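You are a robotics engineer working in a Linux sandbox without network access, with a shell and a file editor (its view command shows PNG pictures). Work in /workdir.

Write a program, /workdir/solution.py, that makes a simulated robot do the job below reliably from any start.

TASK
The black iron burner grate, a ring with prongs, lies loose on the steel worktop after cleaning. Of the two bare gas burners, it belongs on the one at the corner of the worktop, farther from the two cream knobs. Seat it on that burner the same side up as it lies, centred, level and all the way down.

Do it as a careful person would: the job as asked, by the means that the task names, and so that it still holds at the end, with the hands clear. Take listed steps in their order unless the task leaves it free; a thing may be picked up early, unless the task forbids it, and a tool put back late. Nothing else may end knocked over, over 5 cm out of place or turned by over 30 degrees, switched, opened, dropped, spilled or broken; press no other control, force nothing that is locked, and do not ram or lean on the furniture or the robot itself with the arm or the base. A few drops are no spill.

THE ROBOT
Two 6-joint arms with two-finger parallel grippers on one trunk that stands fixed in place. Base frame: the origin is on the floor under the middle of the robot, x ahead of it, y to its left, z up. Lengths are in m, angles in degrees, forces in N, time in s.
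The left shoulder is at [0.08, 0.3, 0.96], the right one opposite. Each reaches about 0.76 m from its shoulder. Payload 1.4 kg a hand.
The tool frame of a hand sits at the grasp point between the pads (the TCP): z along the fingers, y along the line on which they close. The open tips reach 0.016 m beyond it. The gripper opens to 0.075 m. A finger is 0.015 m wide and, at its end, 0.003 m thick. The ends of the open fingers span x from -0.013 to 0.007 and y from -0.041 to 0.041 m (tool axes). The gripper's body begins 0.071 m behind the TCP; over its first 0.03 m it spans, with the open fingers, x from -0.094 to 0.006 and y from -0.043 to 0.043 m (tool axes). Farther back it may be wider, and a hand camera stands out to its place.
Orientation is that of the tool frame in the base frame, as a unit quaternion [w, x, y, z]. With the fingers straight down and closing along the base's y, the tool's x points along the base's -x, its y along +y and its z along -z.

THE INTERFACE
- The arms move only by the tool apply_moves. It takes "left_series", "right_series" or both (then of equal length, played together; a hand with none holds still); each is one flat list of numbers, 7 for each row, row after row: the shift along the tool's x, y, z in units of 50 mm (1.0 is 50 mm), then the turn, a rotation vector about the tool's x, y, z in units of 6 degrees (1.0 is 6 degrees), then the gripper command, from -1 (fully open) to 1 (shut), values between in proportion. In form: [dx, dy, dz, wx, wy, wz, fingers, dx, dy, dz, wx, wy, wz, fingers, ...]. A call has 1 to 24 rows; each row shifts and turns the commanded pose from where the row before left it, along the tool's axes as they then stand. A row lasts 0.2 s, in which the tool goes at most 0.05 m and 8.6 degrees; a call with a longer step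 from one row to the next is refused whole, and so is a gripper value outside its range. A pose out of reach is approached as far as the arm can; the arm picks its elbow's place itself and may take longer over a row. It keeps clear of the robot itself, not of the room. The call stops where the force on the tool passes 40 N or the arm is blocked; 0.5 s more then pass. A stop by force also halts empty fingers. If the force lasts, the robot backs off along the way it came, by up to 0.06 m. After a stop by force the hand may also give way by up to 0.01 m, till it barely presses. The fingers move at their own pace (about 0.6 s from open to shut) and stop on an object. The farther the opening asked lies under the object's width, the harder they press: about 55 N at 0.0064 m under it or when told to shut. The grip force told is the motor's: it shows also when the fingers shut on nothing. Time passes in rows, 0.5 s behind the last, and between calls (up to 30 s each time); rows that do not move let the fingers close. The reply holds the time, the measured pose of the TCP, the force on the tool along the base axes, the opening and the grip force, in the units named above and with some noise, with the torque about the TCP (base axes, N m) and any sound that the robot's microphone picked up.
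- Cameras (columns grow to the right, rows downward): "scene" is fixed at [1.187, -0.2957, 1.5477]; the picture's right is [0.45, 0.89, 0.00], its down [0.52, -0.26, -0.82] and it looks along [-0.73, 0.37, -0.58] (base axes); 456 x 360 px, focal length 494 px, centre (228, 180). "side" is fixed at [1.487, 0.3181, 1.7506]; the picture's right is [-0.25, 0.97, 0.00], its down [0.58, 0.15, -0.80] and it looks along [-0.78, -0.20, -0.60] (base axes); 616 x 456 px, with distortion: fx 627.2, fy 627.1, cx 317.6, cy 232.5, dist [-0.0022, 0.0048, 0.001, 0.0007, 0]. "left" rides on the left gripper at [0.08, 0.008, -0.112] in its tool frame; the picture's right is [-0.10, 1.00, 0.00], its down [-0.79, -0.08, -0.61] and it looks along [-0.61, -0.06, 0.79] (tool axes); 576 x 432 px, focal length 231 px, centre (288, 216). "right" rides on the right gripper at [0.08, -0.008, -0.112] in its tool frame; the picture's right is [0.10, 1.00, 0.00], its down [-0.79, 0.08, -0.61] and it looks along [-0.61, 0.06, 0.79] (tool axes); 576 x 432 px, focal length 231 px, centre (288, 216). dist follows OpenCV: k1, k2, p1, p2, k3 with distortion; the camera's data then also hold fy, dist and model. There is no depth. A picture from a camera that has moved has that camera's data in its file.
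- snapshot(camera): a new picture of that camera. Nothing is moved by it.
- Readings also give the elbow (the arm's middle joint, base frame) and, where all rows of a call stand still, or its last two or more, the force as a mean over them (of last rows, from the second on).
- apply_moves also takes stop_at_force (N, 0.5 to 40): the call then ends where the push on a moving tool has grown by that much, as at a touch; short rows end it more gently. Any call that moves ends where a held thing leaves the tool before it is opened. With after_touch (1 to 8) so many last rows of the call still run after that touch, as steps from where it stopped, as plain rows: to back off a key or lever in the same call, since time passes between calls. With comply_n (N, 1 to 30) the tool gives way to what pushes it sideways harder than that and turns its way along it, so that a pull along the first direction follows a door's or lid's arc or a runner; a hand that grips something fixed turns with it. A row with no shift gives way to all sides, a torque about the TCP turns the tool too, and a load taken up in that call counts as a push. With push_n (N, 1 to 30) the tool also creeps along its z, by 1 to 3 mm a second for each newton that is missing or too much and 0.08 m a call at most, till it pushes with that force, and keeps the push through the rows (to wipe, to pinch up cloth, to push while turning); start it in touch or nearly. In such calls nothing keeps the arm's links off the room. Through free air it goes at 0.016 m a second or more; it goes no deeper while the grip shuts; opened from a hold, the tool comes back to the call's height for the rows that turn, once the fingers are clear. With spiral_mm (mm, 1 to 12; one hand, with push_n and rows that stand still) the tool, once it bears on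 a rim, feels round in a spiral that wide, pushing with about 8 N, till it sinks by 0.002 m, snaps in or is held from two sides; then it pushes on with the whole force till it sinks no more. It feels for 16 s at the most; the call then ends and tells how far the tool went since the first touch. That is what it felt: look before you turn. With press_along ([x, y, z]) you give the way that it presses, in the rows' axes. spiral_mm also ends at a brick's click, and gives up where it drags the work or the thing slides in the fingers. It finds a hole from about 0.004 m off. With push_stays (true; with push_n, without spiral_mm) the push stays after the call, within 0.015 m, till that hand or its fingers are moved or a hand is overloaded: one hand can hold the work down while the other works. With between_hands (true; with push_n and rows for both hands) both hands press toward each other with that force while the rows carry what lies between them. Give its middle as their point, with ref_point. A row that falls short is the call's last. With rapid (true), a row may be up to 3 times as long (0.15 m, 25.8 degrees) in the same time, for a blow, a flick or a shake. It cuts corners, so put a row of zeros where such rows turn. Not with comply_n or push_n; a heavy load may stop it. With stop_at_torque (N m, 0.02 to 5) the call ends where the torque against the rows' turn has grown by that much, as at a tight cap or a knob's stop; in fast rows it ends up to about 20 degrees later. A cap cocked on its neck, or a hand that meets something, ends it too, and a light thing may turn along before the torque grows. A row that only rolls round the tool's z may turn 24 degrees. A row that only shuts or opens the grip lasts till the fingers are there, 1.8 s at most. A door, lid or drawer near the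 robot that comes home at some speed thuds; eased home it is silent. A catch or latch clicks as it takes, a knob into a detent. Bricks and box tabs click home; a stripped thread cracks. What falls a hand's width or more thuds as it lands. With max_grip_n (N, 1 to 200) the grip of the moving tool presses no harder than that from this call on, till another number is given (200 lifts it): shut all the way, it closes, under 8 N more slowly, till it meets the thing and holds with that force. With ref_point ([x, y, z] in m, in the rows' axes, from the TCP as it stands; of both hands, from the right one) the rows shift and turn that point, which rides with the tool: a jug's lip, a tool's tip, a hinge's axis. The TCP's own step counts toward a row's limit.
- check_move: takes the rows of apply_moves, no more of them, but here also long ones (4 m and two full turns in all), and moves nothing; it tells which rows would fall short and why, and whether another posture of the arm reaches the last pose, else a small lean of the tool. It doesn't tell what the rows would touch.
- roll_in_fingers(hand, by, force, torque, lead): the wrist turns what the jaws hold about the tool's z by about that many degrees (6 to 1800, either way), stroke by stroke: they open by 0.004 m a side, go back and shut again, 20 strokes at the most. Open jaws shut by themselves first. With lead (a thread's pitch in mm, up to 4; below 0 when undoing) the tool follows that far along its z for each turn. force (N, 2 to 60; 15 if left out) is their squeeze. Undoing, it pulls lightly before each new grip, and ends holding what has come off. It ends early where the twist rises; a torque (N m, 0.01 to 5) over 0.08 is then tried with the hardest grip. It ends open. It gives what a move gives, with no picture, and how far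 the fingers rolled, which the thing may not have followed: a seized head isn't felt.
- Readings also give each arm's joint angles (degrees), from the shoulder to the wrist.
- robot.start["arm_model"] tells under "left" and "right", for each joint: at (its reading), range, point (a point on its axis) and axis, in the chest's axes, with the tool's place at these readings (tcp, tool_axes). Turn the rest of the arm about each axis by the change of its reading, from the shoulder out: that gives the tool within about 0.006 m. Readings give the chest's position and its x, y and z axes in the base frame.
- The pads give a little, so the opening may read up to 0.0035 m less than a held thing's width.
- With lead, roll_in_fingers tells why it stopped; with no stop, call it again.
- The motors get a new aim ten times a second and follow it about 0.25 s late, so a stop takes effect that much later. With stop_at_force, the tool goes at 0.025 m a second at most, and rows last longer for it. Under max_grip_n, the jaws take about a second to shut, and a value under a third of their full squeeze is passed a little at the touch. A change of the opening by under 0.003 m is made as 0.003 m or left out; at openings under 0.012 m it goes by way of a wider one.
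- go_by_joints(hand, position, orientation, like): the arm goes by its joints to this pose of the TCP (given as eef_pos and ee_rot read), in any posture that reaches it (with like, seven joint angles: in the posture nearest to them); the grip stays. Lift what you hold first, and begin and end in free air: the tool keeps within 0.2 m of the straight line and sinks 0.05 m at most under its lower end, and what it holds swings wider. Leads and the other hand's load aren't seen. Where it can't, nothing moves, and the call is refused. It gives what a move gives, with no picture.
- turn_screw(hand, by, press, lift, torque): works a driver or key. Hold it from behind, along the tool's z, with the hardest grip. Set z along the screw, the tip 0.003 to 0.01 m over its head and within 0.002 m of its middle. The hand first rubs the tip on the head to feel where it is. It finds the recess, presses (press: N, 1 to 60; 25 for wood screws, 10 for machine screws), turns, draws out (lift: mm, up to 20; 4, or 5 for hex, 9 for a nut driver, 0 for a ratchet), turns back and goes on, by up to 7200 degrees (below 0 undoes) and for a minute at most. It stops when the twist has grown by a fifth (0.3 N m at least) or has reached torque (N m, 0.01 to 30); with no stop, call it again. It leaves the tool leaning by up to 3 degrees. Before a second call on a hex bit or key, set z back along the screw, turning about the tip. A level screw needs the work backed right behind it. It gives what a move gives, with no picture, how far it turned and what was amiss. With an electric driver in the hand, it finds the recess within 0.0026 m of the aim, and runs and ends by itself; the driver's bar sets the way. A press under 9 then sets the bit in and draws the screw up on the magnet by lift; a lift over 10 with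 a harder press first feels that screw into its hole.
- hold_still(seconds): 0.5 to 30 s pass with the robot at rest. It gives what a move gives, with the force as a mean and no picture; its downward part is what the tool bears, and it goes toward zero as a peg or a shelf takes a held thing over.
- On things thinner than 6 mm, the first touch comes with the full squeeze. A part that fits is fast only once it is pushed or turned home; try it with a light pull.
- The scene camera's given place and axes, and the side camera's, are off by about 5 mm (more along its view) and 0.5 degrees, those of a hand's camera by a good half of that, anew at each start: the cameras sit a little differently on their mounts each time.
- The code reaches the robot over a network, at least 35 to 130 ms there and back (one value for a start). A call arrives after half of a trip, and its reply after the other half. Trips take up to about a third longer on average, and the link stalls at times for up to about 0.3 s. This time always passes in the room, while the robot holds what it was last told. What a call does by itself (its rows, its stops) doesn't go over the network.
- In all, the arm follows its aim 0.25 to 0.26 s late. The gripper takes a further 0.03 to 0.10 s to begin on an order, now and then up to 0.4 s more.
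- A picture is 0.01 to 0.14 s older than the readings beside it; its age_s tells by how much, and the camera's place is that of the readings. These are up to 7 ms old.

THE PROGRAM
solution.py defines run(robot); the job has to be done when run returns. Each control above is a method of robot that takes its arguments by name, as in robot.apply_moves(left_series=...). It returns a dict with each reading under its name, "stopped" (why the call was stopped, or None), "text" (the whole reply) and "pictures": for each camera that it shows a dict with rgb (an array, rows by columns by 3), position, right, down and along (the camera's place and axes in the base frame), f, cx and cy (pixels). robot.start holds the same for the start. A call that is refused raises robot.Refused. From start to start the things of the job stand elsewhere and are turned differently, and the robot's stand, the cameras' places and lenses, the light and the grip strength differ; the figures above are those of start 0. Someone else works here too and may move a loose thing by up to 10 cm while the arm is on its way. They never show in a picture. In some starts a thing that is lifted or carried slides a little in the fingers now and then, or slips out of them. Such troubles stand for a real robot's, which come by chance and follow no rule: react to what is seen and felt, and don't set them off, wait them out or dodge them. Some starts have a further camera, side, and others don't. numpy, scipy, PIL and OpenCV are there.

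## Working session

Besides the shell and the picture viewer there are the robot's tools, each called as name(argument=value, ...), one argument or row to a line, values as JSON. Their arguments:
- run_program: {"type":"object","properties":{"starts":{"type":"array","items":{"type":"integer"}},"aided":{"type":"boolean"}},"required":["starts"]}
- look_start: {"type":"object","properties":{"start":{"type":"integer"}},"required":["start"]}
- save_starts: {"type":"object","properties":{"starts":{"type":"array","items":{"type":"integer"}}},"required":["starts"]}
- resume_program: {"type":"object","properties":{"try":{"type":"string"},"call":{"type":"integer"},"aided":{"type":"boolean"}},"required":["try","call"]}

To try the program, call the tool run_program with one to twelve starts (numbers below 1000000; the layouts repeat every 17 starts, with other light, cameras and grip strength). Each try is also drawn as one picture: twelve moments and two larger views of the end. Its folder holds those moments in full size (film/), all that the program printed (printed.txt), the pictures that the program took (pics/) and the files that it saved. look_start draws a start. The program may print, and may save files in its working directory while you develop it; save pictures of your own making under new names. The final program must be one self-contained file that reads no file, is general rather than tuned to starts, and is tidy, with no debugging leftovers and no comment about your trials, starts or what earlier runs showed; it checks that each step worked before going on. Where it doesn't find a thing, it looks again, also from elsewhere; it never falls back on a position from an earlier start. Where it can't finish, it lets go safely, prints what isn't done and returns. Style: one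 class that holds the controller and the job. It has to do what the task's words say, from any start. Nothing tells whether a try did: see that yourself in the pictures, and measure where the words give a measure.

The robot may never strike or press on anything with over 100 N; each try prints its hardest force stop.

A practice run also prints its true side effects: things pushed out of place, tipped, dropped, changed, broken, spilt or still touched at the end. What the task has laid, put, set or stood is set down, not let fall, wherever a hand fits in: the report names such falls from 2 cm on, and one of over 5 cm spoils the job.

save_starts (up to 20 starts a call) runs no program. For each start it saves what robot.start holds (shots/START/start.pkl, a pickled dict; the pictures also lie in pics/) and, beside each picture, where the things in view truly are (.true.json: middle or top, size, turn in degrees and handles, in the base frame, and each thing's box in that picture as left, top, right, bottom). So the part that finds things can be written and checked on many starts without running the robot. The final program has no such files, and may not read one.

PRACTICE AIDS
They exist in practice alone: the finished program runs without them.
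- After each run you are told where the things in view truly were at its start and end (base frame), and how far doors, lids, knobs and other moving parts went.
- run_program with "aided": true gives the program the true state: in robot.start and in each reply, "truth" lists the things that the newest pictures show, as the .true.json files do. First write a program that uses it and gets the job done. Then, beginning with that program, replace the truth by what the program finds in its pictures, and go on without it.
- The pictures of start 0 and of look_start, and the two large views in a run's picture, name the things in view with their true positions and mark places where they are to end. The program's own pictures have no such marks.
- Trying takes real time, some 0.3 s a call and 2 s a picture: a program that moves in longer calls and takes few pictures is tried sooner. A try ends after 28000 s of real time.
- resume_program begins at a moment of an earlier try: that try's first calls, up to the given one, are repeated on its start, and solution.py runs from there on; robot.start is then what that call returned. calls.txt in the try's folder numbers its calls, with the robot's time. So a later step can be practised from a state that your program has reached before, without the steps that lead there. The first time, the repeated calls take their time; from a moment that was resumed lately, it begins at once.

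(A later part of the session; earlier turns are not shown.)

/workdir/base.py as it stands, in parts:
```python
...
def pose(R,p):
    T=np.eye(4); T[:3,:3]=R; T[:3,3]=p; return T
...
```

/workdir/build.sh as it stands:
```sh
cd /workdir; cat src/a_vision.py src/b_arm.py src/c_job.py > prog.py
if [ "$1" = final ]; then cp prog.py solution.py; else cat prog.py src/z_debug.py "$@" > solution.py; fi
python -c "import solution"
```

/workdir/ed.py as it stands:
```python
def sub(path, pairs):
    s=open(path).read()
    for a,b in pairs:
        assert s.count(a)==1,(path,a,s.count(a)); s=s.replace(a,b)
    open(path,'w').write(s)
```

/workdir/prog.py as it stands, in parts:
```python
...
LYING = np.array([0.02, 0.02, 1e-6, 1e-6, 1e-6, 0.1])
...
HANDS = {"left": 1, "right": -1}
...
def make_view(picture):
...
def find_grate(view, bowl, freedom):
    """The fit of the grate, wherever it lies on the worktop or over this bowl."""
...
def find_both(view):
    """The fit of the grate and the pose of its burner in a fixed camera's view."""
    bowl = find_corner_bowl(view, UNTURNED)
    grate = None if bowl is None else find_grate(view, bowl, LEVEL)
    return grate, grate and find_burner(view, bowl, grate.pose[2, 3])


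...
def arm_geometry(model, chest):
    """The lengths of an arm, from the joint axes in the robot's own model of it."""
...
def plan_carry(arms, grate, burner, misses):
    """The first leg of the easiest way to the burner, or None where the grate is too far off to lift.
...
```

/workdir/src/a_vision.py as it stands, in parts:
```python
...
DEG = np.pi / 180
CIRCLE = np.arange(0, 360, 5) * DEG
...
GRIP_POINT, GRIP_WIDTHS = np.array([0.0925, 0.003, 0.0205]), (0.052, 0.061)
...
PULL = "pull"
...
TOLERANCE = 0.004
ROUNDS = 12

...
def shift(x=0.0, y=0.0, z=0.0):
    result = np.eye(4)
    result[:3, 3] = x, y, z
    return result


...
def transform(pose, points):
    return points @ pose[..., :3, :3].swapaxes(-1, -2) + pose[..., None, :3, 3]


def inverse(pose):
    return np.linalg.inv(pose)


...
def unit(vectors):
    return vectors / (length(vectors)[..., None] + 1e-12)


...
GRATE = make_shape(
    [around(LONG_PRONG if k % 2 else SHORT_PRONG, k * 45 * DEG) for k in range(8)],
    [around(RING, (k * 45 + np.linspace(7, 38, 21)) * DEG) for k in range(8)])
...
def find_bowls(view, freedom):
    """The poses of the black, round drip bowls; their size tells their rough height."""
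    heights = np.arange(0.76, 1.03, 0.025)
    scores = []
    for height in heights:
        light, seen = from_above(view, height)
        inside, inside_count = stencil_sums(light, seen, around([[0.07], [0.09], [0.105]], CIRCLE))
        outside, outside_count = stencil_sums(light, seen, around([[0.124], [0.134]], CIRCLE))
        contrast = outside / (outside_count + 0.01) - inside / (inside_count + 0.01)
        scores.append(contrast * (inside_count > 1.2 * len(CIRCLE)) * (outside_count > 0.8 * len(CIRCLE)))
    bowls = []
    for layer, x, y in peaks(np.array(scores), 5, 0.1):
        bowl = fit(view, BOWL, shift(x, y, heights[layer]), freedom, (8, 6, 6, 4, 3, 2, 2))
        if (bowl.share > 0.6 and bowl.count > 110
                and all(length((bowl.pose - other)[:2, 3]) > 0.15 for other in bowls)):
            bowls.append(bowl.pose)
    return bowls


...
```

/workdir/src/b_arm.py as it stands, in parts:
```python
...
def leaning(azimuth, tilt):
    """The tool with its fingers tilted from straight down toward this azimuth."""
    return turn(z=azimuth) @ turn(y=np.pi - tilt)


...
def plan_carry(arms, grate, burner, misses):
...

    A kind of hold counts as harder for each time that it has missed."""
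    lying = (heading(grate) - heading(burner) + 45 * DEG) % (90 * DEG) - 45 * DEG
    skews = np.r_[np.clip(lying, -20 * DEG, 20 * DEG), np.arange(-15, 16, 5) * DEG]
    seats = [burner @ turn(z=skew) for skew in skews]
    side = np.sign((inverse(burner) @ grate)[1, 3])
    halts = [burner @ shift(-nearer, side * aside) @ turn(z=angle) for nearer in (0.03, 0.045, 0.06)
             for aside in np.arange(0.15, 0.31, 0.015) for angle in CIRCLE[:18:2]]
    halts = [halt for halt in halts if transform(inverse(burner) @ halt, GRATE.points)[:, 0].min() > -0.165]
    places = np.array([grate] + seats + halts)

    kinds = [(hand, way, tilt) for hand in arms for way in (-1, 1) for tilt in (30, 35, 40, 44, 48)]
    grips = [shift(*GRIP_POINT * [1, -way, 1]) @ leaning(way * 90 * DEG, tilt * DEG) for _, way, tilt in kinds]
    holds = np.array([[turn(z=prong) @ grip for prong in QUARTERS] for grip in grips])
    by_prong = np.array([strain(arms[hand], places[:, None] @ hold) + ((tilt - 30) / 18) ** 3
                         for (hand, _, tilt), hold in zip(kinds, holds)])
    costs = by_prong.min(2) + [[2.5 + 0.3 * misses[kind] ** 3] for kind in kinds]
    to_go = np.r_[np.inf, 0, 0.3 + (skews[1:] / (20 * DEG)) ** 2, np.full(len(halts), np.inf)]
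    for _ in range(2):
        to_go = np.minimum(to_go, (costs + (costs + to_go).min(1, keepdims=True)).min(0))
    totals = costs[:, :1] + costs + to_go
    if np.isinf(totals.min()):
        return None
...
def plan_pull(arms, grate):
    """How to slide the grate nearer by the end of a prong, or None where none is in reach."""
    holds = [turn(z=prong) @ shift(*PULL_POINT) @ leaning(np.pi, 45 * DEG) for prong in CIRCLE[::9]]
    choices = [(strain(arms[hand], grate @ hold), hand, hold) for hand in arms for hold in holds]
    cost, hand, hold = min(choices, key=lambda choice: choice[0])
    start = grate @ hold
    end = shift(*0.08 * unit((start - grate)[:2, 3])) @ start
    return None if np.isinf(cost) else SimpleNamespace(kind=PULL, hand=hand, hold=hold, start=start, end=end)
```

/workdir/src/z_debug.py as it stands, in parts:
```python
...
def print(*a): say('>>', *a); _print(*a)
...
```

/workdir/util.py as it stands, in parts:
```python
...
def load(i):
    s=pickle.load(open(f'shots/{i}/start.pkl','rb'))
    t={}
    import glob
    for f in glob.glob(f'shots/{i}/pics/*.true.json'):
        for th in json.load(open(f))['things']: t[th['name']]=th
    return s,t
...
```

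```bash
cd /workdir && awk 'length>104 {print FILENAME": "FNR": "length": "$0}' src/a_vision.py src/b_arm.py src/c_job.py
python - <<'E'
from ed import sub
sub('src/a_vision.py',[("ROUNDS = 12","ROUNDS = 20"),
("""        scores.append(contrast * (inside_count > 1.2 * len(CIRCLE)) * (outside_count > 0.8 * len(CIRCLE)))
""","""        in_view = (inside_count > 1.2 * len(CIRCLE)) & (outside_count > 0.8 * len(CIRCLE))
        scores.append(contrast * in_view)
""")])
sub('src/b_arm.py',[
("""    grips = [shift(*GRIP_POINT * [1, -way, 1]) @ leaning(way * 90 * DEG, tilt * DEG) for _, way, tilt in kinds]
""","""    grips = [shift(*GRIP_POINT * [1, -way, 1]) @ leaning(way * 90 * DEG, tilt * DEG)
             for _, way, tilt in kinds]
"""),
("""    halts = [halt for halt in halts if transform(inverse(burner) @ halt, GRATE.points)[:, 0].min() > -0.165]
""","""    halts = [halt for halt in halts
             if transform(inverse(burner) @ halt, GRATE.points)[:, 0].min() > -0.165]
"""),
("""    start = grate @ hold
    end = shift(*0.08 * unit((start - grate)[:2, 3])) @ start
    return None if np.isinf(cost) else SimpleNamespace(kind=PULL, hand=hand, hold=hold, start=start, end=end)
""","""    if np.isinf(cost):
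        return None
    start = grate @ hold
    end = shift(*0.08 * unit((start - grate)[:2, 3])) @ start
    return SimpleNamespace(kind=PULL, hand=hand, hold=hold, start=start, end=end)
""")])
E
bash build.sh final && diff my/final_013.py solution.py; cp solution.py my/final_015.py; md5sum solution.py
```

```text
src/a_vision.py: 249: 105:     exact = steps[1:-1] + 0.25 * peak * (before - after) / np.minimum(before - 2 * middle + after, -1e-6)
src/a_vision.py: 354: 106:         scores.append(contrast * (inside_count > 1.2 * len(CIRCLE)) * (outside_count > 0.8 * len(CIRCLE)))
src/a_vision.py: 427: 106:                             around(np.arange(0.065, 0.139, 0.004)[:, None], angle + QUARTERS + 45 * DEG)])
src/b_arm.py: 125: 108:     halts = [halt for halt in halts if transform(inverse(burner) @ halt, GRATE.points)[:, 0].min() > -0.165]
src/b_arm.py: 129: 111:     grips = [shift(*GRIP_POINT * [1, -way, 1]) @ leaning(way * 90 * DEG, tilt * DEG) for _, way, tilt in kinds]
src/b_arm.py: 153: 109:     return None if np.isinf(cost) else SimpleNamespace(kind=PULL, hand=hand, hold=hold, start=start, end=end)
src/c_job.py: 27: 109:         return shift(*self.readings[f"{hand}_eef_pos"]) @ turn(*Rotation.from_quat([x, y, z, w]).as_rotvec())
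src/c_job.py: 54: 105:             series = {f"{hand}_series": np.ravel(rows[hand][first:first + 24]).tolist() for hand in rows}
src/c_job.py: 68: 107:         """Move, then trim the command until the readings agree with the goal. A trim holds only nearby."""
src/c_job.py: 102: 106:             self.move({hand: shift(z=max(0, TRAVEL_HEIGHT - self.tool(hand)[2, 3])) @ self.arms[hand].goal
src/c_job.py: 266: 105:                 state = f"the grate was last seen {1000 * offset:.0f} mm from the corner burner's middle"
70c70
< ROUNDS = 12
---
> ROUNDS = 20
354c354,355
<         scores.append(contrast * (inside_count > 1.2 * len(CIRCLE)) * (outside_count > 0.8 * len(CIRCLE)))
---
>         in_view = (inside_count > 1.2 * len(CIRCLE)) & (outside_count > 0.8 * len(CIRCLE))
>         scores.append(contrast * in_view)
588c589,590
<     halts = [halt for halt in halts if transform(inverse(burner) @ halt, GRATE.points)[:, 0].min() > -0.165]
---
>     halts = [halt for halt in halts
>              if transform(inverse(burner) @ halt, GRATE.points)[:, 0].min() > -0.165]
592c594,595
<     grips = [shift(*GRIP_POINT * [1, -way, 1]) @ leaning(way * 90 * DEG, tilt * DEG) for _, way, tilt in kinds]
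---
>     grips = [shift(*GRIP_POINT * [1, -way, 1]) @ leaning(way * 90 * DEG, tilt * DEG)
>              for _, way, tilt in kinds]
613a617,618
>     if np.isinf(cost):
>         return None
616c621
<     return None if np.isinf(cost) else SimpleNamespace(kind=PULL, hand=hand, hold=hold, start=start, end=end)
---
>     return SimpleNamespace(kind=PULL, hand=hand, hold=hold, start=start, end=end)
5b069a26dadbc2a166f4e3a00f17ee91  solution.py
```

run_program(
  starts=[37,38,39,40,41,42,43,44,45,46,47,48],
)

```text
start 37: the program ran to its end; ended at 118 s after 76 calls; force stops 0; side effects: none; picture: runs/015_start37/film.png
truly, at the start (base frame, m): burner grate middle [0.572, -0.08, 0.922], turned -176.0 degrees; right burner's grate seat top [0.629, 0.157, 0.91], turned -180.0 degrees; oven temperature dial middle [0.611, 0.27, 0.726], turned to 0.0 degrees (shut 0.0, open 260.0); drip bowl middle [0.629, 0.157, 0.893], turned -180.0 degrees
truly, at the end (base frame, m): burner grate middle [0.627, 0.158, 0.92], turned -179.0 degrees; right burner's grate seat top [0.629, 0.157, 0.91], turned -180.0 degrees
truly, parts that move: oven temperature dial turns from 0 (shut) to 260 (open) degrees: 0 at the start, 0 to 0 on the way, 0 at the end; oven mode dial turns from 0 (shut) to 270 (open) degrees: 0 at the start, 0 to 0 on the way, 0 at the end
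A step failed: the grate isn't where it was seen.
Done: the grate was last seen 2 mm from the corner burner's middle.

start 38: the program ran to its end; ended at 98 s after 70 calls; force stops 0; side effects: none; picture: runs/015_start38/film.png
truly, at the start (base frame, m): burner grate middle [0.558, -0.156, 0.922], turned 96.0 degrees; right burner's grate seat top [0.629, 0.107, 0.91], turned -180.0 degrees; oven temperature dial middle [0.611, 0.22, 0.726], turned to 0.0 degrees (shut 0.0, open 260.0); drip bowl middle [0.629, 0.107, 0.893], turned -180.0 degrees
truly, at the end (base frame, m): burner grate middle [0.63, 0.107, 0.92], turned 90.0 degrees; right burner's grate seat top [0.629, 0.107, 0.91], turned -180.0 degrees
truly, parts that move: oven temperature dial turns from 0 (shut) to 260 (open) degrees: 0 at the start, 0 to 0 on the way, 0 at the end; oven mode dial turns from 0 (shut) to 270 (open) degrees: 0 at the start, 0 to 0 on the way, 0 at the end
Done: the grate was last seen 1 mm from the corner burner's middle.

start 39: the program ran to its end; ended at 1058 s after 405 calls; force stops 0; side effects: right grate on the floor; picture: runs/015_start39/film.png
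truly, at the start (base frame, m): burner grate middle [0.678, -0.224, 0.922], turned -165.0 degrees; right burner's grate seat top [0.679, 0.107, 0.91], turned -180.0 degrees; oven temperature dial middle [0.661, 0.22, 0.726], turned to 0.0 degrees (shut 0.0, open 260.0); drip bowl middle [0.679, 0.107, 0.893], turned -180.0 degrees
truly, at the end (base frame, m): burner grate middle [0.23, -0.306, 0.012], turned -11.0 degrees; right burner's grate seat top [0.679, 0.107, 0.91], turned -180.0 degrees
truly, parts that move: oven temperature dial turns from 0 (shut) to 260 (open) degrees: 0 at the start, 0 to 0 on the way, 0 at the end
A step failed: the grate isn't where it was seen.
A step failed: the grate or its burner isn't to be seen.
A step failed: the grate or its burner isn't to be seen.
A step failed: the grate or its burner isn't to be seen.
A step failed: the grate or its burner isn't to be seen.
A step failed: the grate or its burner isn't to be seen.
A step failed: the grate or its burner isn't to be seen.
A step failed: the grate or its burner isn't to be seen.
A step failed: the grate or its burner isn't to be seen.
A step failed: the grate or its burner isn't to be seen.
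A step failed: the grate or its burner isn't to be seen.
A step failed: the grate or its burner isn't to be seen.
A step failed: the grate or its burner isn't to be seen.
A step failed: the grate or its burner isn't to be seen.
A step failed: the grate or its burner isn't to be seen.
A step failed: the grate or its burner isn't to be seen.
A step failed: the grate or its burner isn't to be seen.
A step failed: the grate or its burner isn't to be seen.
Not done, the grate isn't seated: the grate was last seen 480 mm from the corner burner's middle.

start 40: the program ran to its end; ended at 84 s after 55 calls; force stops 0; side effects: none; picture: runs/015_start40/film.png
truly, at the start (base frame, m): burner grate middle [0.628, -0.179, 0.922], turned 158.0 degrees; right burner's grate seat top [0.629, 0.107, 0.91], turned -180.0 degrees; oven temperature dial middle [0.611, 0.22, 0.726], turned to 0.0 degrees (shut 0.0, open 260.0); drip bowl middle [0.629, 0.107, 0.893], turned -180.0 degrees
truly, at the end (base frame, m): burner grate middle [0.628, 0.109, 0.92], turned -178.0 degrees; right burner's grate seat top [0.629, 0.107, 0.91], turned -180.0 degrees
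truly, parts that move: oven temperature dial turns from 0 (shut) to 260 (open) degrees: 0 at the start, 0 to 0 on the way, 0 at the end
Done: the grate was last seen 2 mm from the corner burner's middle.

start 41: the program ran to its end; ended at 78 s after 51 calls; force stops 0; side effects: none; picture: runs/015_start41/film.png
truly, at the start (base frame, m): burner grate middle [0.582, -0.121, 0.922], turned 111.0 degrees; right burner's grate seat top [0.629, 0.157, 0.91], turned -180.0 degrees; drip bowl middle [0.629, 0.157, 0.893], turned -180.0 degrees
truly, at the end (base frame, m): burner grate middle [0.629, 0.158, 0.92], turned 175.0 degrees; right burner's grate seat top [0.629, 0.157, 0.91], turned -180.0 degrees
Done: the grate was last seen 1 mm from the corner burner's middle.

start 42: the program ran to its end; ended at 79 s after 56 calls; force stops 0; side effects: none; picture: runs/015_start42/film.png
truly, at the start (base frame, m): burner grate middle [0.562, -0.128, 0.922], turned -11.0 degrees; right burner's grate seat top [0.629, 0.107, 0.91], turned -180.0 degrees; oven temperature dial middle [0.611, 0.22, 0.726], turned to 0.0 degrees (shut 0.0, open 260.0); drip bowl middle [0.629, 0.107, 0.893], turned -180.0 degrees
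truly, at the end (base frame, m): burner grate middle [0.628, 0.107, 0.92], turned -11.0 degrees; right burner's grate seat top [0.629, 0.107, 0.91], turned -180.0 degrees
truly, parts that move: oven temperature dial turns from 0 (shut) to 260 (open) degrees: 0 at the start, 0 to 0 on the way, 0 at the end; oven mode dial turns from 0 (shut) to 270 (open) degrees: 0 at the start, 0 to 0 on the way, 0 at the end
Done: the grate was last seen 1 mm from the corner burner's middle.

start 43: the program ran to its end; ended at 66 s after 41 calls; force stops 0; side effects: none; picture: runs/015_start43/film.png
truly, at the start (base frame, m): burner grate middle [0.596, -0.1, 0.922], turned 17.0 degrees; right burner's grate seat top [0.629, 0.107, 0.91], turned -180.0 degrees; oven temperature dial middle [0.611, 0.22, 0.726], turned to 0.0 degrees (shut 0.0, open 260.0); drip bowl middle [0.629, 0.107, 0.893], turned -180.0 degrees
truly, at the end (base frame, m): burner grate middle [0.628, 0.105, 0.92], turned 80.0 degrees; right burner's grate seat top [0.629, 0.107, 0.91], turned -180.0 degrees
truly, parts that move: oven temperature dial turns from 0 (shut) to 260 (open) degrees: 0 at the start, 0 to 0 on the way, 0 at the end
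Done: the grate was last seen 2 mm from the corner burner's middle.

start 44: the program ran to its end; ended at 148 s after 88 calls; force stops 0; side effects: none; picture: runs/015_start44/film.png
truly, at the start (base frame, m): burner grate middle [0.576, -0.171, 0.922], turned -77.0 degrees; right burner's grate seat top [0.629, 0.057, 0.91], turned -180.0 degrees; drip bowl middle [0.629, 0.057, 0.893], turned -180.0 degrees
truly, at the end (base frame, m): burner grate middle [0.629, 0.059, 0.92], turned -92.0 degrees; right burner's grate seat top [0.629, 0.057, 0.91], turned -180.0 degrees
A step failed: stopped in row 7 (right hand): the held thing left the tool; the commanded pose is now the measured one.
A step failed: stopped in row 9 (left hand): the held thing left the tool; the commanded pose is now the measured one.
Done: the grate was last seen 1 mm from the corner burner's middle.

start 45: the program ran to its end; ended at 148 s after 93 calls; force stops 0; side effects: none; picture: runs/015_start45/film.png
truly, at the start (base frame, m): burner grate middle [0.608, -0.162, 0.922], turned 117.0 degrees; right burner's grate seat top [0.629, 0.057, 0.91], turned -180.0 degrees; oven temperature dial middle [0.611, 0.17, 0.726], turned to 0.0 degrees (shut 0.0, open 260.0); drip bowl middle [0.629, 0.057, 0.893], turned -180.0 degrees
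truly, at the end (base frame, m): burner grate middle [0.629, 0.057, 0.92], turned 100.0 degrees; right burner's grate seat top [0.629, 0.057, 0.91], turned -180.0 degrees
truly, parts that move: oven temperature dial turns from 0 (shut) to 260 (open) degrees: 0 at the start, 0 to 0 on the way, 0 at the end
A step failed: stopped in row 7 (right hand): the held thing left the tool; the commanded pose is now the measured one.
A step failed: stopped in row 7 (right hand): the held thing left the tool; the commanded pose is now the measured one.
A step failed: stopped in row 10 (right hand): the held thing left the tool; the commanded pose is now the measured one.
Done: the grate was last seen 1 mm from the corner burner's middle.

start 46: the program ran to its end; ended at 169 s after 117 calls; force stops 0; side effects: none; picture: runs/015_start46/film.png
truly, at the start (base frame, m): burner grate middle [0.572, -0.093, 0.922], turned -148.0 degrees; right burner's grate seat top [0.629, 0.157, 0.91], turned -180.0 degrees; drip bowl middle [0.629, 0.157, 0.893], turned -180.0 degrees
truly, at the end (base frame, m): burner grate middle [0.627, 0.156, 0.92], turned -102.0 degrees; right burner's grate seat top [0.629, 0.157, 0.91], turned -180.0 degrees
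A step failed: the grate isn't where it was seen.
A step failed: stopped in row 4 (right hand): the held thing left the tool; the commanded pose is now the measured one.
Done: the grate was last seen 2 mm from the corner burner's middle.

start 47: the program ran to its end; ended at 51 s after 33 calls; force stops 0; side effects: none; picture: runs/015_start47/film.png
truly, at the start (base frame, m): burner grate middle [0.595, -0.159, 0.922], turned -32.0 degrees; right burner's grate seat top [0.629, 0.057, 0.91], turned -180.0 degrees; drip bowl middle [0.629, 0.057, 0.893], turned -180.0 degrees
truly, at the end (base frame, m): burner grate middle [0.63, 0.058, 0.92], turned -19.0 degrees; right burner's grate seat top [0.629, 0.057, 0.91], turned -180.0 degrees
Done: the grate was last seen 2 mm from the corner burner's middle.

start 48: the program ran to its end; ended at 127 s after 78 calls; force stops 0; side effects: none; picture: runs/015_start48/film.png
truly, at the start (base frame, m): burner grate middle [0.675, -0.17, 0.922], turned -151.0 degrees; right burner's grate seat top [0.679, 0.157, 0.91], turned -180.0 degrees; oven temperature dial middle [0.661, 0.27, 0.726], turned to 0.0 degrees (shut 0.0, open 260.0); drip bowl middle [0.679, 0.157, 0.893], turned -180.0 degrees
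truly, at the end (base frame, m): burner grate middle [0.678, 0.159, 0.92], turned -91.0 degrees; right burner's grate seat top [0.679, 0.157, 0.91], turned -180.0 degrees
truly, parts that move: oven temperature dial turns from 0 (shut) to 260 (open) degrees: 0 at the start, 0 to 0 on the way, 0 at the end; oven mode dial turns from 0 (shut) to 270 (open) degrees: 0 at the start, 0 to 0 on the way, 0 at the end
A step failed: stopped in row 10 (left hand): the held thing left the tool; the commanded pose is now the measured one.
Done: the grate was last seen 1 mm from the corner burner's middle.
```

View /workdir/runs/015_start39/film.png

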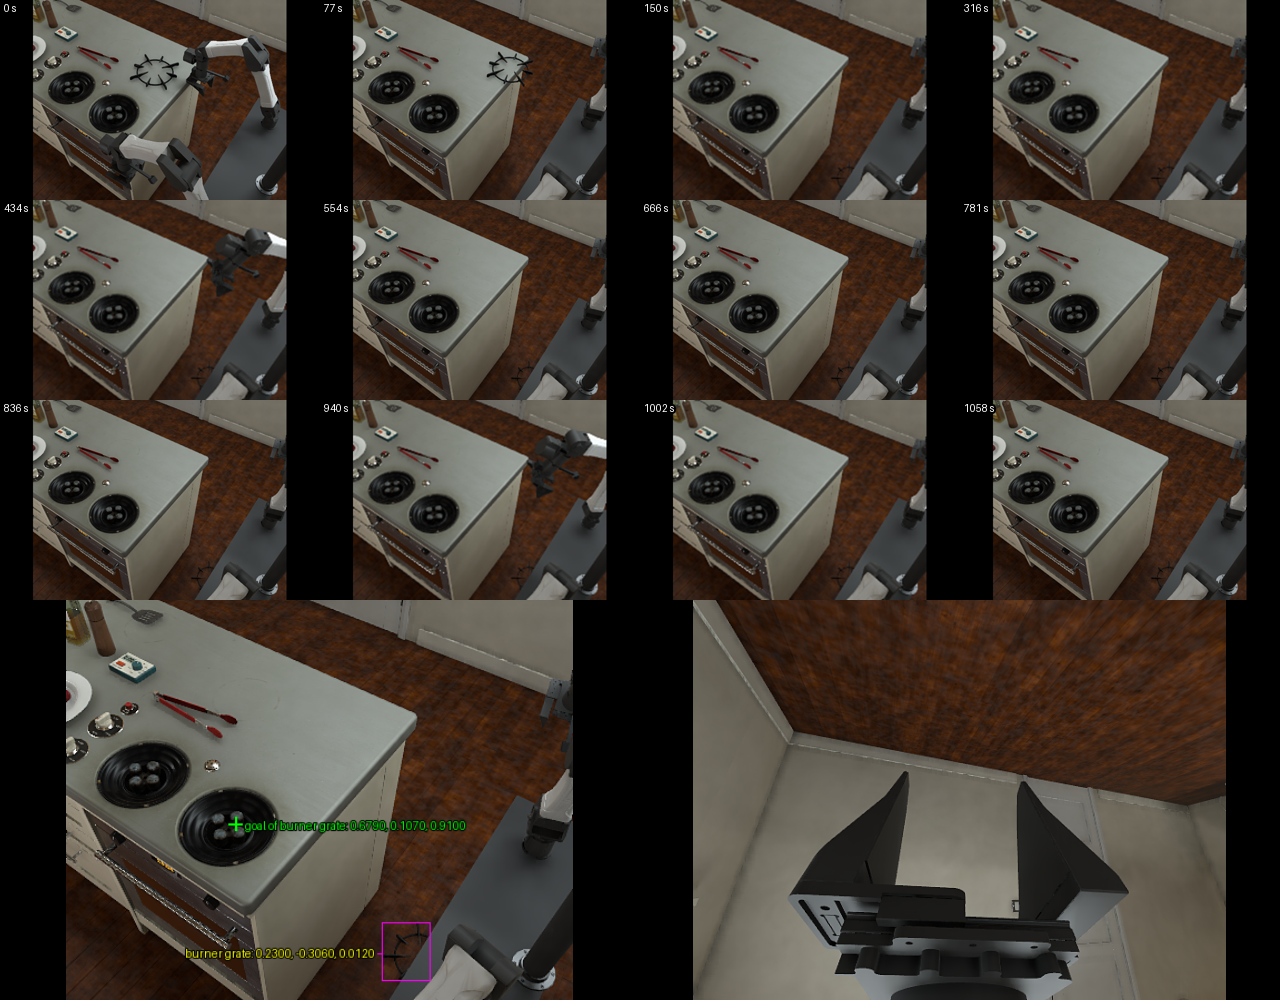

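```bash
cd /workdir && head -50 runs/015_start39/calls.txt | cut -c1-260; ls runs/015_start39/pics | head -60; ls runs/015_start39/film; cat src/z_debug.py; ls . src my
```

```text
1 1.6 s apply_moves
2 5.5 s apply_moves
3 5.7 s snapshot
4 7.6 s snapshot
5 13.8 s apply_moves
6 14.0 s snapshot
7 15.9 s apply_moves
8 16.1 s snapshot
9 17.5 s apply_moves
10 19.2 s apply_moves
11 20.1 s apply_moves
12 24.4 s apply_moves
13 24.5 s snapshot
14 25.8 s snapshot
15 31.3 s apply_moves
16 31.5 s snapshot
17 33.4 s apply_moves
18 33.6 s snapshot
19 35.2 s apply_moves
20 36.1 s apply_moves
21 36.3 s snapshot
22 38.1 s apply_moves
23 41.0 s apply_moves
24 41.9 s apply_moves
25 43.7 s apply_moves
26 45.4 s apply_moves
27 46.3 s apply_moves
28 50.8 s apply_moves
29 50.9 s snapshot
30 52.3 s snapshot
31 57.7 s apply_moves
32 57.9 s snapshot
33 59.7 s apply_moves
34 59.9 s snapshot
35 61.6 s apply_moves
36 62.4 s apply_moves
37 62.6 s snapshot
38 64.4 s apply_moves
39 67.3 s apply_moves
40 68.1 s apply_moves
41 69.8 s apply_moves
42 71.6 s apply_moves
43 72.5 s apply_moves
44 76.9 s apply_moves
45 77.1 s snapshot
46 78.4 s snapshot
47 83.8 s apply_moves
48 84.0 s snapshot
49 85.9 s apply_moves
50 86.0 s snapshot
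000_left.json
000_left.png
000_right.json
000_right.png
000_scene.json
000_scene.png
000_side.json
000_side.png
004_scene.json
004_scene.png
005_side.json
005_side.png
008_right.json
008_right.png
010_right.json
010_right.png
017_scene.json
017_scene.png
018_side.json
018_side.png
021_right.json
021_right.png
023_right.json
023_right.png
026_right.json
026_right.png
037_scene.json
037_scene.png
038_side.json
038_side.png
041_right.json
041_right.png
043_right.json
043_right.png
046_right.json
046_right.png
057_scene.json
057_scene.png
058_side.json
058_side.png
061_right.json
061_right.png
063_right.json
063_right.png
066_right.json
066_right.png
083_scene.json
083_scene.png
084_side.json
084_side.png
085_scene.json
085_scene.png
086_side.json
086_side.png
089_left.json
089_left.png
094_right.json
094_right.png
100_left.json
100_left.png
00_0s.png
01_77s.png
02_150s.png
03_316s.png
04_434s.png
05_554s.png
06_666s.png
07_781s.png
08_836s.png
09_940s.png
10_1002s.png
11_1058s.png


# ================= development only
import pickle, traceback
np.set_printoptions(suppress=True, linewidth=250)
LOG, LINES = [], []
def say(*a): LINES.append(' '.join(str(x) for x in a))
def truth_of(r, name='burner grate'):
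    for t in r.get('truth') or []:
        if isinstance(t, dict) and t.get('name') == name: return t
class Proxy:
    def __init__(s, r): s.r = r; s.start = r.start; s.Refused = r.Refused; LOG.append(('start', None, r.start))
    def __getattr__(s, n):
        def f(**kw):
            o = getattr(s.r, n)(**kw); LOG.append((n, kw, o)); return o
        return f
_fit = fit; FITS = []
def fit(*a, **k):
    o = _fit(*a, **k); FITS.append(o); return o
class Debug(GrateSeater):
    def play(s, rows):
        try: super().play(rows)
        finally:
            r = s.readings; t = truth_of(r)
            who = [f.name for f in traceback.extract_stack() if f.name in ('take','carry','pull','ease_down','clear_hands','set_grip','survey','set_down')]
            for h in rows:
                a = s.arms[h]; T = s.tool(h); q, m = joints_for(a, T); d = difference(T, a.goal)
                LOG.append(('state', h, dict(goal=a.goal, command=a.command, load=a.load, trim=a.trim.copy(), burden=a.burden, tool=T, who=who, truth=t)))
                say(f"{r['time']:5.1f} {who[-1] if who else '':8s} {h[0]} n{len(rows[h]):2d} p{T[:3,3].round(3)} e{(d[:3]*1000).round(1)}{(d[3:]/DEG).round(1)} lag{((joints_for(a,a.command)[0]-q)/DEG).round(1)} m{m*1000:.0f} F{length(np.array(r[h+'_contact_force'])):.0f} w{r[h+'_grip_width']*1000:.1f}",
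                    r['stopped'] or '', f"| {t['centre'][:2]} y{t['yaw']} t{t['tilt']} {t['foot_top_z']}" if t else '')
    def truth_rel(s):
        t = truth_of(s.readings); b = truth_of(LOG[0][2], "right burner's grate seat")
        return f"true{((np.array(t['centre'])-b['top'])[:2]*1000).round()} t{t['tilt']}" if t and b else ''
    def look_from_afar(s, fr):
        o = super().look_from_afar(fr); say('  afar', o and f"{((o[0]-o[1])[:2,3]*1000).round(1)} yaw{(heading(o[0])/DEG+45)%90-45:.0f} sl{slant(o[0])/DEG:.1f}", NEAR, s.truth_rel()); NEAR.clear()
        LOG.append(('afar', dict(s.burners), o)); return o
    def look_by_hand(s, *a):
        o = super().look_by_hand(*a); say('  byhand', a, o and f"{o[0][:3,3].round(3)} {((o[0]-o[1])[:2,3]*1000).round(1)} yaw{(heading(o[0])/DEG+45)%90-45:.0f}", NEAR, s.truth_rel()); NEAR.clear(); return o
    def sight(s, hand, guess, dark, *a, **k):
        n = len(FITS); G = None
        try:
            G = super().sight(hand, guess, dark, *a, **k); return G
        finally:
            F = FITS[n:]; b = max(F[1:], key=lambda f: f.count); d = difference(b.pose, guess)
            say(f"  sight fing{F[0].share:.2f}{((inverse(F[0].pose)@s.tool(hand))[:3,3]*1000).round(1)} sh{[round(float(f.share),2) for f in F[1:]]} n{b.count} doubt{b.doubt*1000:.1f} d{(d[:3]*1000).round(1)}{(d[3:]/DEG).round(1)}")
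            LOG.append(('sight', hand, dict(guess=guess, dark=dark, pose=b.pose, ok=G is not None, tool=s.tool(hand), mount=s.arms[hand].mount, opening=s.opening(hand))))
    def take(s, leg, grate, burner):
        T = grate @ leg.hold
        say(f"== {leg.hand} tilt{np.arccos(-T[2,2])/DEG:.0f} az{np.arctan2(T[1,2],T[0,2])/DEG:.0f} at{T[:3,3].round(3)} turn{difference(leg.end,leg.start)[5]/DEG:.0f} to{(inverse(burner)@leg.end@inverse(leg.hold))[:2,3].round(3)} {'PULL' if leg.kind == PULL else ''}")
        LOG.append(('leg', leg, (grate, burner))); return super().take(leg, grate, burner)
    def check_hold(s, leg):
        super().check_hold(leg); t = truth_of(s.readings)
        if TILTS and t and s.arms[leg.hand].load:
            G = shift(*np.array(t['centre'])-[0,0,.012]) @ turn(z=t['yaw']*DEG); T = s.tool(leg.hand); inward = unit((T@inverse(leg.hold)-T)[:3,3]*[1,1,0]); fwd = unit(T[:3,2]*[1,1,0]); o=[]
            for c, B in s.burners.items():
                v = s.view(c); v.hidden |= silhouette(v, arm_shape(s.arms[leg.hand], T), np.eye(4)); g = shift(*B[:3,3]-truth_of(LOG[0][2], "right burner's grate seat")['top'])@G
                f = fit(v, GRATE, g, FREE*[1,1,.05,1,1,1], (4,4,3,3,2,2), grate_with_bowl(g,B)); o.append(f"{(-f.pose[:3,2]@inward/DEG):.1f},{(-f.pose[:3,2]@fwd/DEG):.1f} n{f.count}")
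            n=(T@inverse(leg.hold))[:3,2]
            say('  rise inward,fwd', o, f"read {-n@inward/DEG:.1f},{-n@fwd/DEG:.1f}", t['tilt'], t['foot_top_z'])
TILTS = False; NEAR = []; _find = find_grate
def find_grate(v, b, f):
    o = _find(v, b, f); NEAR.append(o and f"{((o.pose-b)[:2,3]*1000).round(1)} sh{o.share:.2f} n{o.count}"); return o
_print = print
def print(*a): say('>>', *a); _print(*a)
def run(robot):
    try: Debug(Proxy(robot)).work()
    except Exception: say(traceback.format_exc()); print(traceback.format_exc()[-600:])
    pickle.dump(LOG, open('log.pkl', 'wb')); open('trace.txt', 'w').write('\n'.join(LINES) + '\n')
.:
base.py
build.sh
dev.py
e1.py
e2.py
e3.py
ed.py
ends.py
fit0.py
kin2.py
mont.py
montage.py
my
pics
pr.sh
prog.py
runs
shots
solution.py
src
start0
t2.py
t3.py
t4.py
t5.py
t6.py
t7.py
t_bias.py
t_cands.py
t_carry.py
t_close.py
t_close2.py
t_close3.py
t_fixed.py
t_fric.py
t_held.py
t_mask.py
t_plan.py
t_rough.py
t_slip.py
t_v.py
tr.sh
util.py
vis0.py
x1.py
x_hand.py
x_off.py
x_scene.py

my:
a.png
a_vision_008.py
cands.pkl
close9.png
ends_012.png
ends_013.png
final_013.py
final_015.py
m_scene.png
m_side.png
mask1.png
takes.pkl
z.png

src:
a_vision.py
b_arm.py
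c_job.py
z_debug.py
```

```bash
cd /workdir && cat mont.py util.py t_plan.py x_off.py x_scene.py tr.sh pr.sh; python - <<'E'
import cv2,numpy as np
r='runs/015_start39/pics/'
names=['000_scene','004_scene','017_scene','037_scene','057_scene','083_scene','005_side','018_side','038_side','058_side','008_right','010_right','026_right','046_right','066_right']
ims=[]
for n in names:
    im=cv2.resize(cv2.imread(r+n+'.png'),(456,350)); cv2.putText(im,n,(5,22),0,.7,(0,255,255),2); ims.append(im)
while len(ims)%4: ims.append(0*ims[0])
cv2.imwrite('my/f39.png',np.vstack([np.hstack(ims[k:k+4]) for k in range(0,len(ims),4)]))
E
```

```text
import sys,cv2,numpy as np
out,cols,scale=sys.argv[1],int(sys.argv[2]),float(sys.argv[3]); ims=[]
for f in sys.argv[4:]:
    im=cv2.imread(f)
    if f.endswith(('_left.png','_right.png')): im=im[::-1,::-1]
    im=cv2.resize(im,(int(576*scale),int(432*scale)),interpolation=cv2.INTER_AREA if scale<1 else cv2.INTER_CUBIC); cv2.putText(im,f.split('/')[-1],(5,18),0,0.6,(0,255,0),1); ims.append(im)
while len(ims)%cols: ims.append(ims[0]*0)
cv2.imwrite(out,np.vstack([np.hstack(ims[i:i+cols]) for i in range(0,len(ims),cols)]))
import pickle, json, numpy as np, cv2
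def load(i):
    s=pickle.load(open(f'shots/{i}/start.pkl','rb'))
    t={}
    import glob
    for f in glob.glob(f'shots/{i}/pics/*.true.json'):
        for th in json.load(open(f))['things']: t[th['name']]=th
    return s,t
def project(p,P):
    d=np.asarray(P,float)-np.asarray(p['position'])
    z=d@np.asarray(p['along']); x=d@np.asarray(p['right'])/z; y=d@np.asarray(p['down'])/z
    if p.get('dist') is not None:
        k1,k2,p1,p2,k3=p['dist']; r=x*x+y*y; k=1+r*(k1+r*(k2+r*k3))
        x,y=x*k+2*p1*x*y+p2*(r+2*x*x), y*k+p1*(r+2*y*y)+2*p2*x*y
    return np.stack([p['f']*x+p['cx'],p.get('fy',p['f'])*y+p['cy']],-1)
def top(p,c,half,res,z):
    a=np.arange(-half,half,res)
    X,Y=np.meshgrid(c[0]-a,c[1]-a,indexing='ij')
    uv=project(p,np.stack([X,Y,np.full_like(X,z)],-1)).astype(np.float32)-0.5
    return cv2.remap(np.ascontiguousarray(p['rgb'][:,:,::-1]),uv[...,0],uv[...,1],cv2.INTER_CUBIC)
from dev import *
import time
for i in range(17):
    s,t=load(i); g=t['burner grate']; B=shift(*t["right burner's grate seat"]['top']); G=shift(*g['centre'][:2],0.91)@turn(z=g['yaw']*DEG)
    arms={h:arm_geometry(s['arm_model'][h],s['chest position']) for h in HANDS}; o=''; t0=time.time()
    for k in range(5):
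        if length((G-B)[:2,3])<1e-3: break
        l=plan_carry(arms,G,B) or plan_pull(arms,G); T=G@l.hold; E=nudged(T,l.step); G=E@inverse(l.hold); a,m=joints_for(arms[l.hand],np.array([T,E]))
        o+=f" | {l.hand[0]} t{np.arccos(-T[2,2])/DEG:.0f} m{(m*1000).round()} roll{(a[:,5]/DEG).round()} turn{l.step[5]/DEG:.0f} to{((G-B)[:2,3]*1000).round()} y{(heading(G)/DEG+45)%90-45:.0f}"
    print(i,o)

# leave the grate off centre over the bowl once, then go on normally
_plan = plan_carry; STATE = dict(done=False)
def plan_carry(arms, grate, burner, misses):
    leg = _plan(arms, grate, burner, misses)
    if leg and leg.seats and not STATE['done']:
        k = int(abs(LOG[0][2]['left_eef_pos'][0] * 1e4) + abs(LOG[0][2]['right_eef_pos'][1] * 1e4)) % 4
        d = [(0, -0.05), (-0.01, -0.042), (-0.02, -0.055), (0.0, -0.03)][k]
        say('OFFSET', d); leg.end = shift(*d) @ leg.end; leg.seats = False; STATE['done'] = True
    return leg

_init = Debug.__init__
def __init__(s, r): _init(s, r); s.cameras = ['scene']
Debug.__init__ = __init__
sed -E 's/ +/ /g; s/\[ /[/g; s/ \]/]/g; s/ lag\[[^]]*\]//' runs/$1/trace.txt
sed -E 's/ q=\[[^]]*\] stop=None//; s/ right p=/ /; s/ +/ /g' $1/printed.txt | awk '/^$/{next} /^ grate/{printf "%s",$0; next} {printf "\n%s",$0}' | cut -c1-220
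```

View /workdir/my/f39.png

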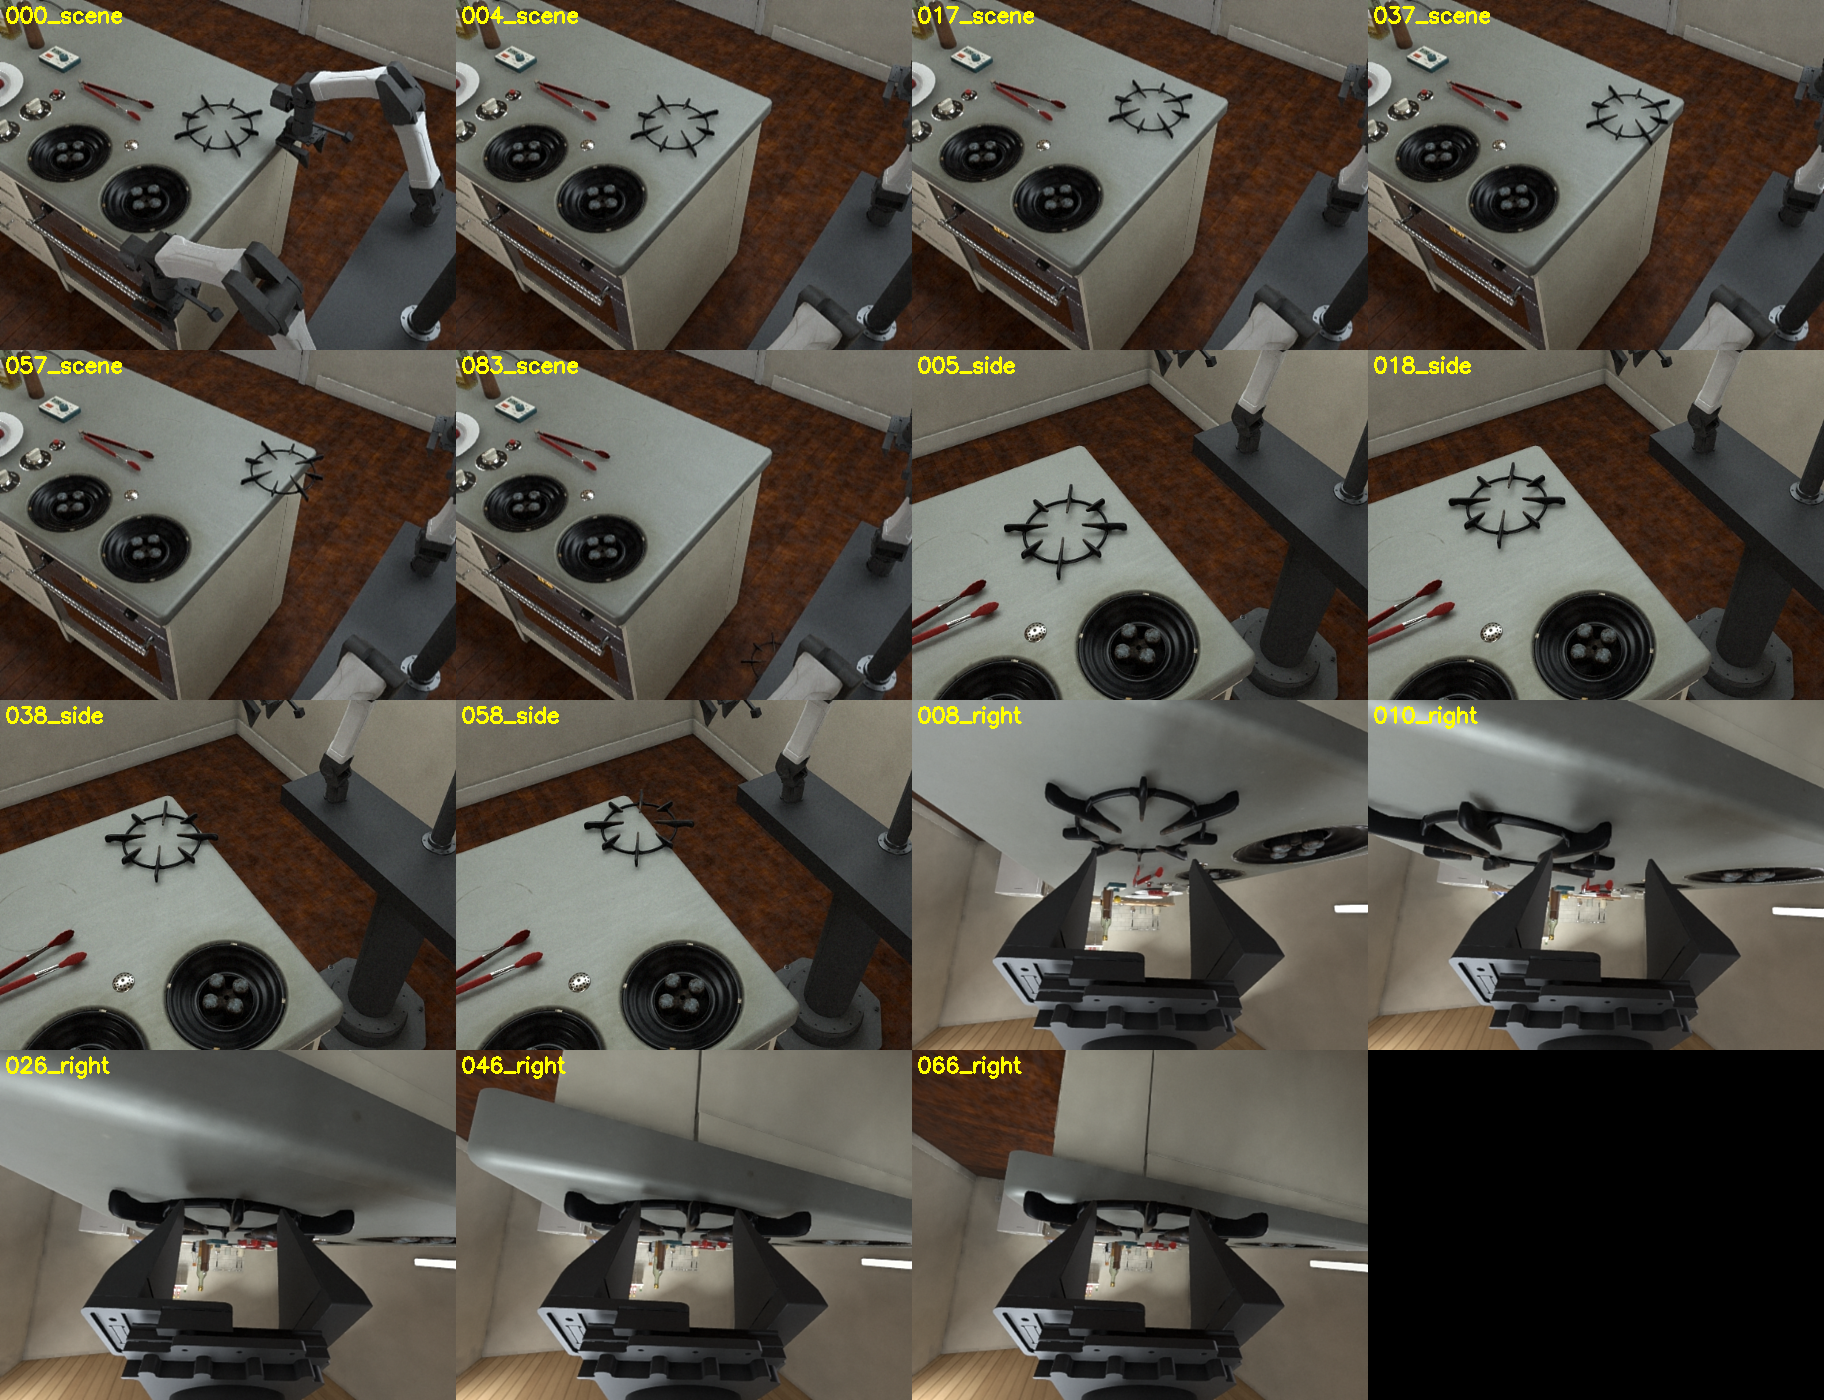

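```bash
cd /workdir && cat dev.py; cat runs/015_start39/pics/008_right.json; echo; cat > t_39.py <<'E'
from prog import *
import json, pickle
from util import load
np.set_printoptions(suppress=True, precision=4, linewidth=200)
def pic(f):
    c=json.load(open(f+'.json')); c['rgb']=cv2.imread(f+'.png')[...,::-1]; return c
s,t=load(5)
arms={h:arm_geometry(s['arm_model'][h],s['chest position']) for h in HANDS}
print({h:vars(a) for h,a in arms.items()})
r='runs/015_start39/pics/'
B={}
for pair in (('004_scene','005_side'),('017_scene','018_side'),('037_scene','038_side'),('057_scene','058_side')):
    for n in pair:
        v=make_view(pic(r+n)); c=n[4:]
        if c not in B: g,B[c]=find_both(v)
        else: g=find_grate(v,B[c],LYING)
        if g is None: print(n,None); continue
        o=[]
        for sf in (0,0.005,0.01,0.015,0.02,0.03):
            arms['left'].shortfall=0; arms['right'].shortfall=sf
            l=plan_carry(arms,g.pose,B[c],Counter()); o.append(l and l.kind)
        print(n,g.count,g.pose[:3,3],B[c][:3,3],o)
E
python t_39.py
```

```text
import sys; sys.path.insert(0,'/workdir/src')
from prog import *
import prog as A, pickle
from util import load
from vis0 import tile
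np.set_printoptions(suppress=True,linewidth=200)
def tcp(r,h):
    w,x,y,z=r[h+'_ee_rot']; return shift(*r[h+'_eef_pos'])@turn(*Rotation.from_quat([x,y,z,w]).as_rotvec())
def draw(v,shape,T,dark=None,S=3,crop=True):
    P,at,n=contour(v,shape,T,dark or shape); d,f=edge_offsets(v,at,n,2); f&=np.abs(d)<1
    im=cv2.resize((255*(v.rgb[:,:,::-1]/255.)**.6).astype(np.uint8),None,fx=S,fy=S,interpolation=cv2.INTER_CUBIC)
    for p,k in zip(at,f): cv2.circle(im,tuple(int(x) for x in (p+.5)*S),2,(0,255,0) if k else (0,0,255),-1)
    if not crop: return im
    lo=np.maximum(at.min(0)*S-20,0).astype(int); hi=(at.max(0)*S+20).astype(int)
    return im[lo[1]:hi[1],lo[0]:hi[0]]
def events(run):
    """yields (kind, view, info) for every logged picture"""
    log=pickle.load(open(f'runs/{run}/log.pkl','rb')); s=log[0][2]; last=s
    arms={h:arm_geometry(s['arm_model'][h],s['chest position']) for h in HANDS}; pend=[]
    seat=[t for t in s.get('truth') or [] if 'seat' in t['name']]
    for k,a,o in log:
        if k=='apply_moves': last=o
        if k=='leg': leg=a
        if k=='snapshot': pend.append((a['camera'],o))
        t=[t for t in last.get('truth') or [] if t['name']=='burner grate']
        if k=='afar':
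            for c,r in pend:
                if c in HANDS or a.get(c) is None: continue
                v=make_view(r['pictures'][c])
                for h in HANDS: v.hidden|=silhouette(v,arm_shape(arms[h],tcp(last,h)),np.eye(4))
                G=shift(*(np.array(t[0]['centre'])-seat[0]['top'])[:2])@shift(*a[c][:3,3])@turn(z=t[0]['yaw']*DEG) if t and seat else None
                yield 'afar',v,SimpleNamespace(cam=c,burner=a[c],true=G,held=min(last[h+'_grip_width'] for h in HANDS)<0.07,time=last['time'])
            pend=[]
        if k=='sight':
            v=make_view(pend[-1][1]['pictures'][a]); T=o['tool']; v.hidden[int(v.centre[1]+0.3*v.focal[1]):]=1
            v.pose=T@o['mount']@inverse(T)@v.pose; v.hidden|=cv2.dilate(silhouette(v,fingers(o['opening']),T),np.ones((11,11),np.uint8)); pend=[]
            yield 'sight',v,SimpleNamespace(hand=a,leg=leg,time=last['time'],truth=t and t[0],**o)
{"position": [0.4114, -0.2956, 1.0451], "right": [-0.3043, 0.95, -0.069], "down": [0.1004, 0.1041, 0.9895], "along": [0.9473, 0.2942, -0.127], "f": 231.4, "cx": 288.0, "cy": 216.0, "age_s": 0.029}
{'left': {'foot': array([0.0601, 0.3002, 0.96  ]), 'offset': np.float64(0.020000249998437525), 'links': array([0.2639, 0.2523, 0.074 ]), 'wrist': array([-0.044 , -0.0001, -0.1663])}, 'right': {'foot': array([ 0.0601, -0.2998,  0.96  ]), 'offset': np.float64(0.020000249998437525), 'links': array([0.264 , 0.2522, 0.074 ]), 'wrist': array([-0.044 ,  0.0001, -0.1663])}}
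004_scene 811 [ 0.6946 -0.2115  0.9087] [0.6952 0.1185 0.9087] [None, None, None, None, None, None]
005_side 775 [ 0.6708 -0.2219  0.9133] [0.6751 0.1095 0.9133] [('right', -1, 44), ('right', 1, 48), ('right', -1, 48), ('right', -1, 48), ('right', -1, 48), ('right', -1, 48)]
017_scene 804 [ 0.6895 -0.3082  0.9087] [0.6952 0.1185 0.9087] [None, None, None, None, None, None]
018_side 766 [ 0.6649 -0.3194  0.9133] [0.6751 0.1095 0.9133] [('right', -1, 44), ('right', -1, 44), ('right', -1, 44), ('right', -1, 48), ('right', -1, 48), ('right', -1, 48)]
037_scene 802 [ 0.6209 -0.3231  0.9087] [0.6952 0.1185 0.9087] [None, None, None, None, None, None]
038_side 742 [ 0.5967 -0.3344  0.9133] [0.6751 0.1095 0.9133] [('right', 1, 44), ('right', 1, 44), ('right', 1, 44), ('right', 1, 44), ('right', 1, 48), ('right', 1, 48)]
057_scene 746 [ 0.5522 -0.3385  0.9087] [0.6952 0.1185 0.9087] [None, None, None, None, None, None]
058_side 641 [ 0.5281 -0.3498  0.9133] [0.6751 0.1095 0.9133] [('right', 1, 44), ('right', 1, 44), ('right', 1, 44), ('right', 1, 44), ('right', 1, 48), ('right', 1, 48)]
```

save_starts(
  starts=[39],
)

```text
shots/39: start.pkl, pics/000_scene.true.json, pics/000_right.true.json, pics/000_left.true.json, pics/000_side.true.json
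```

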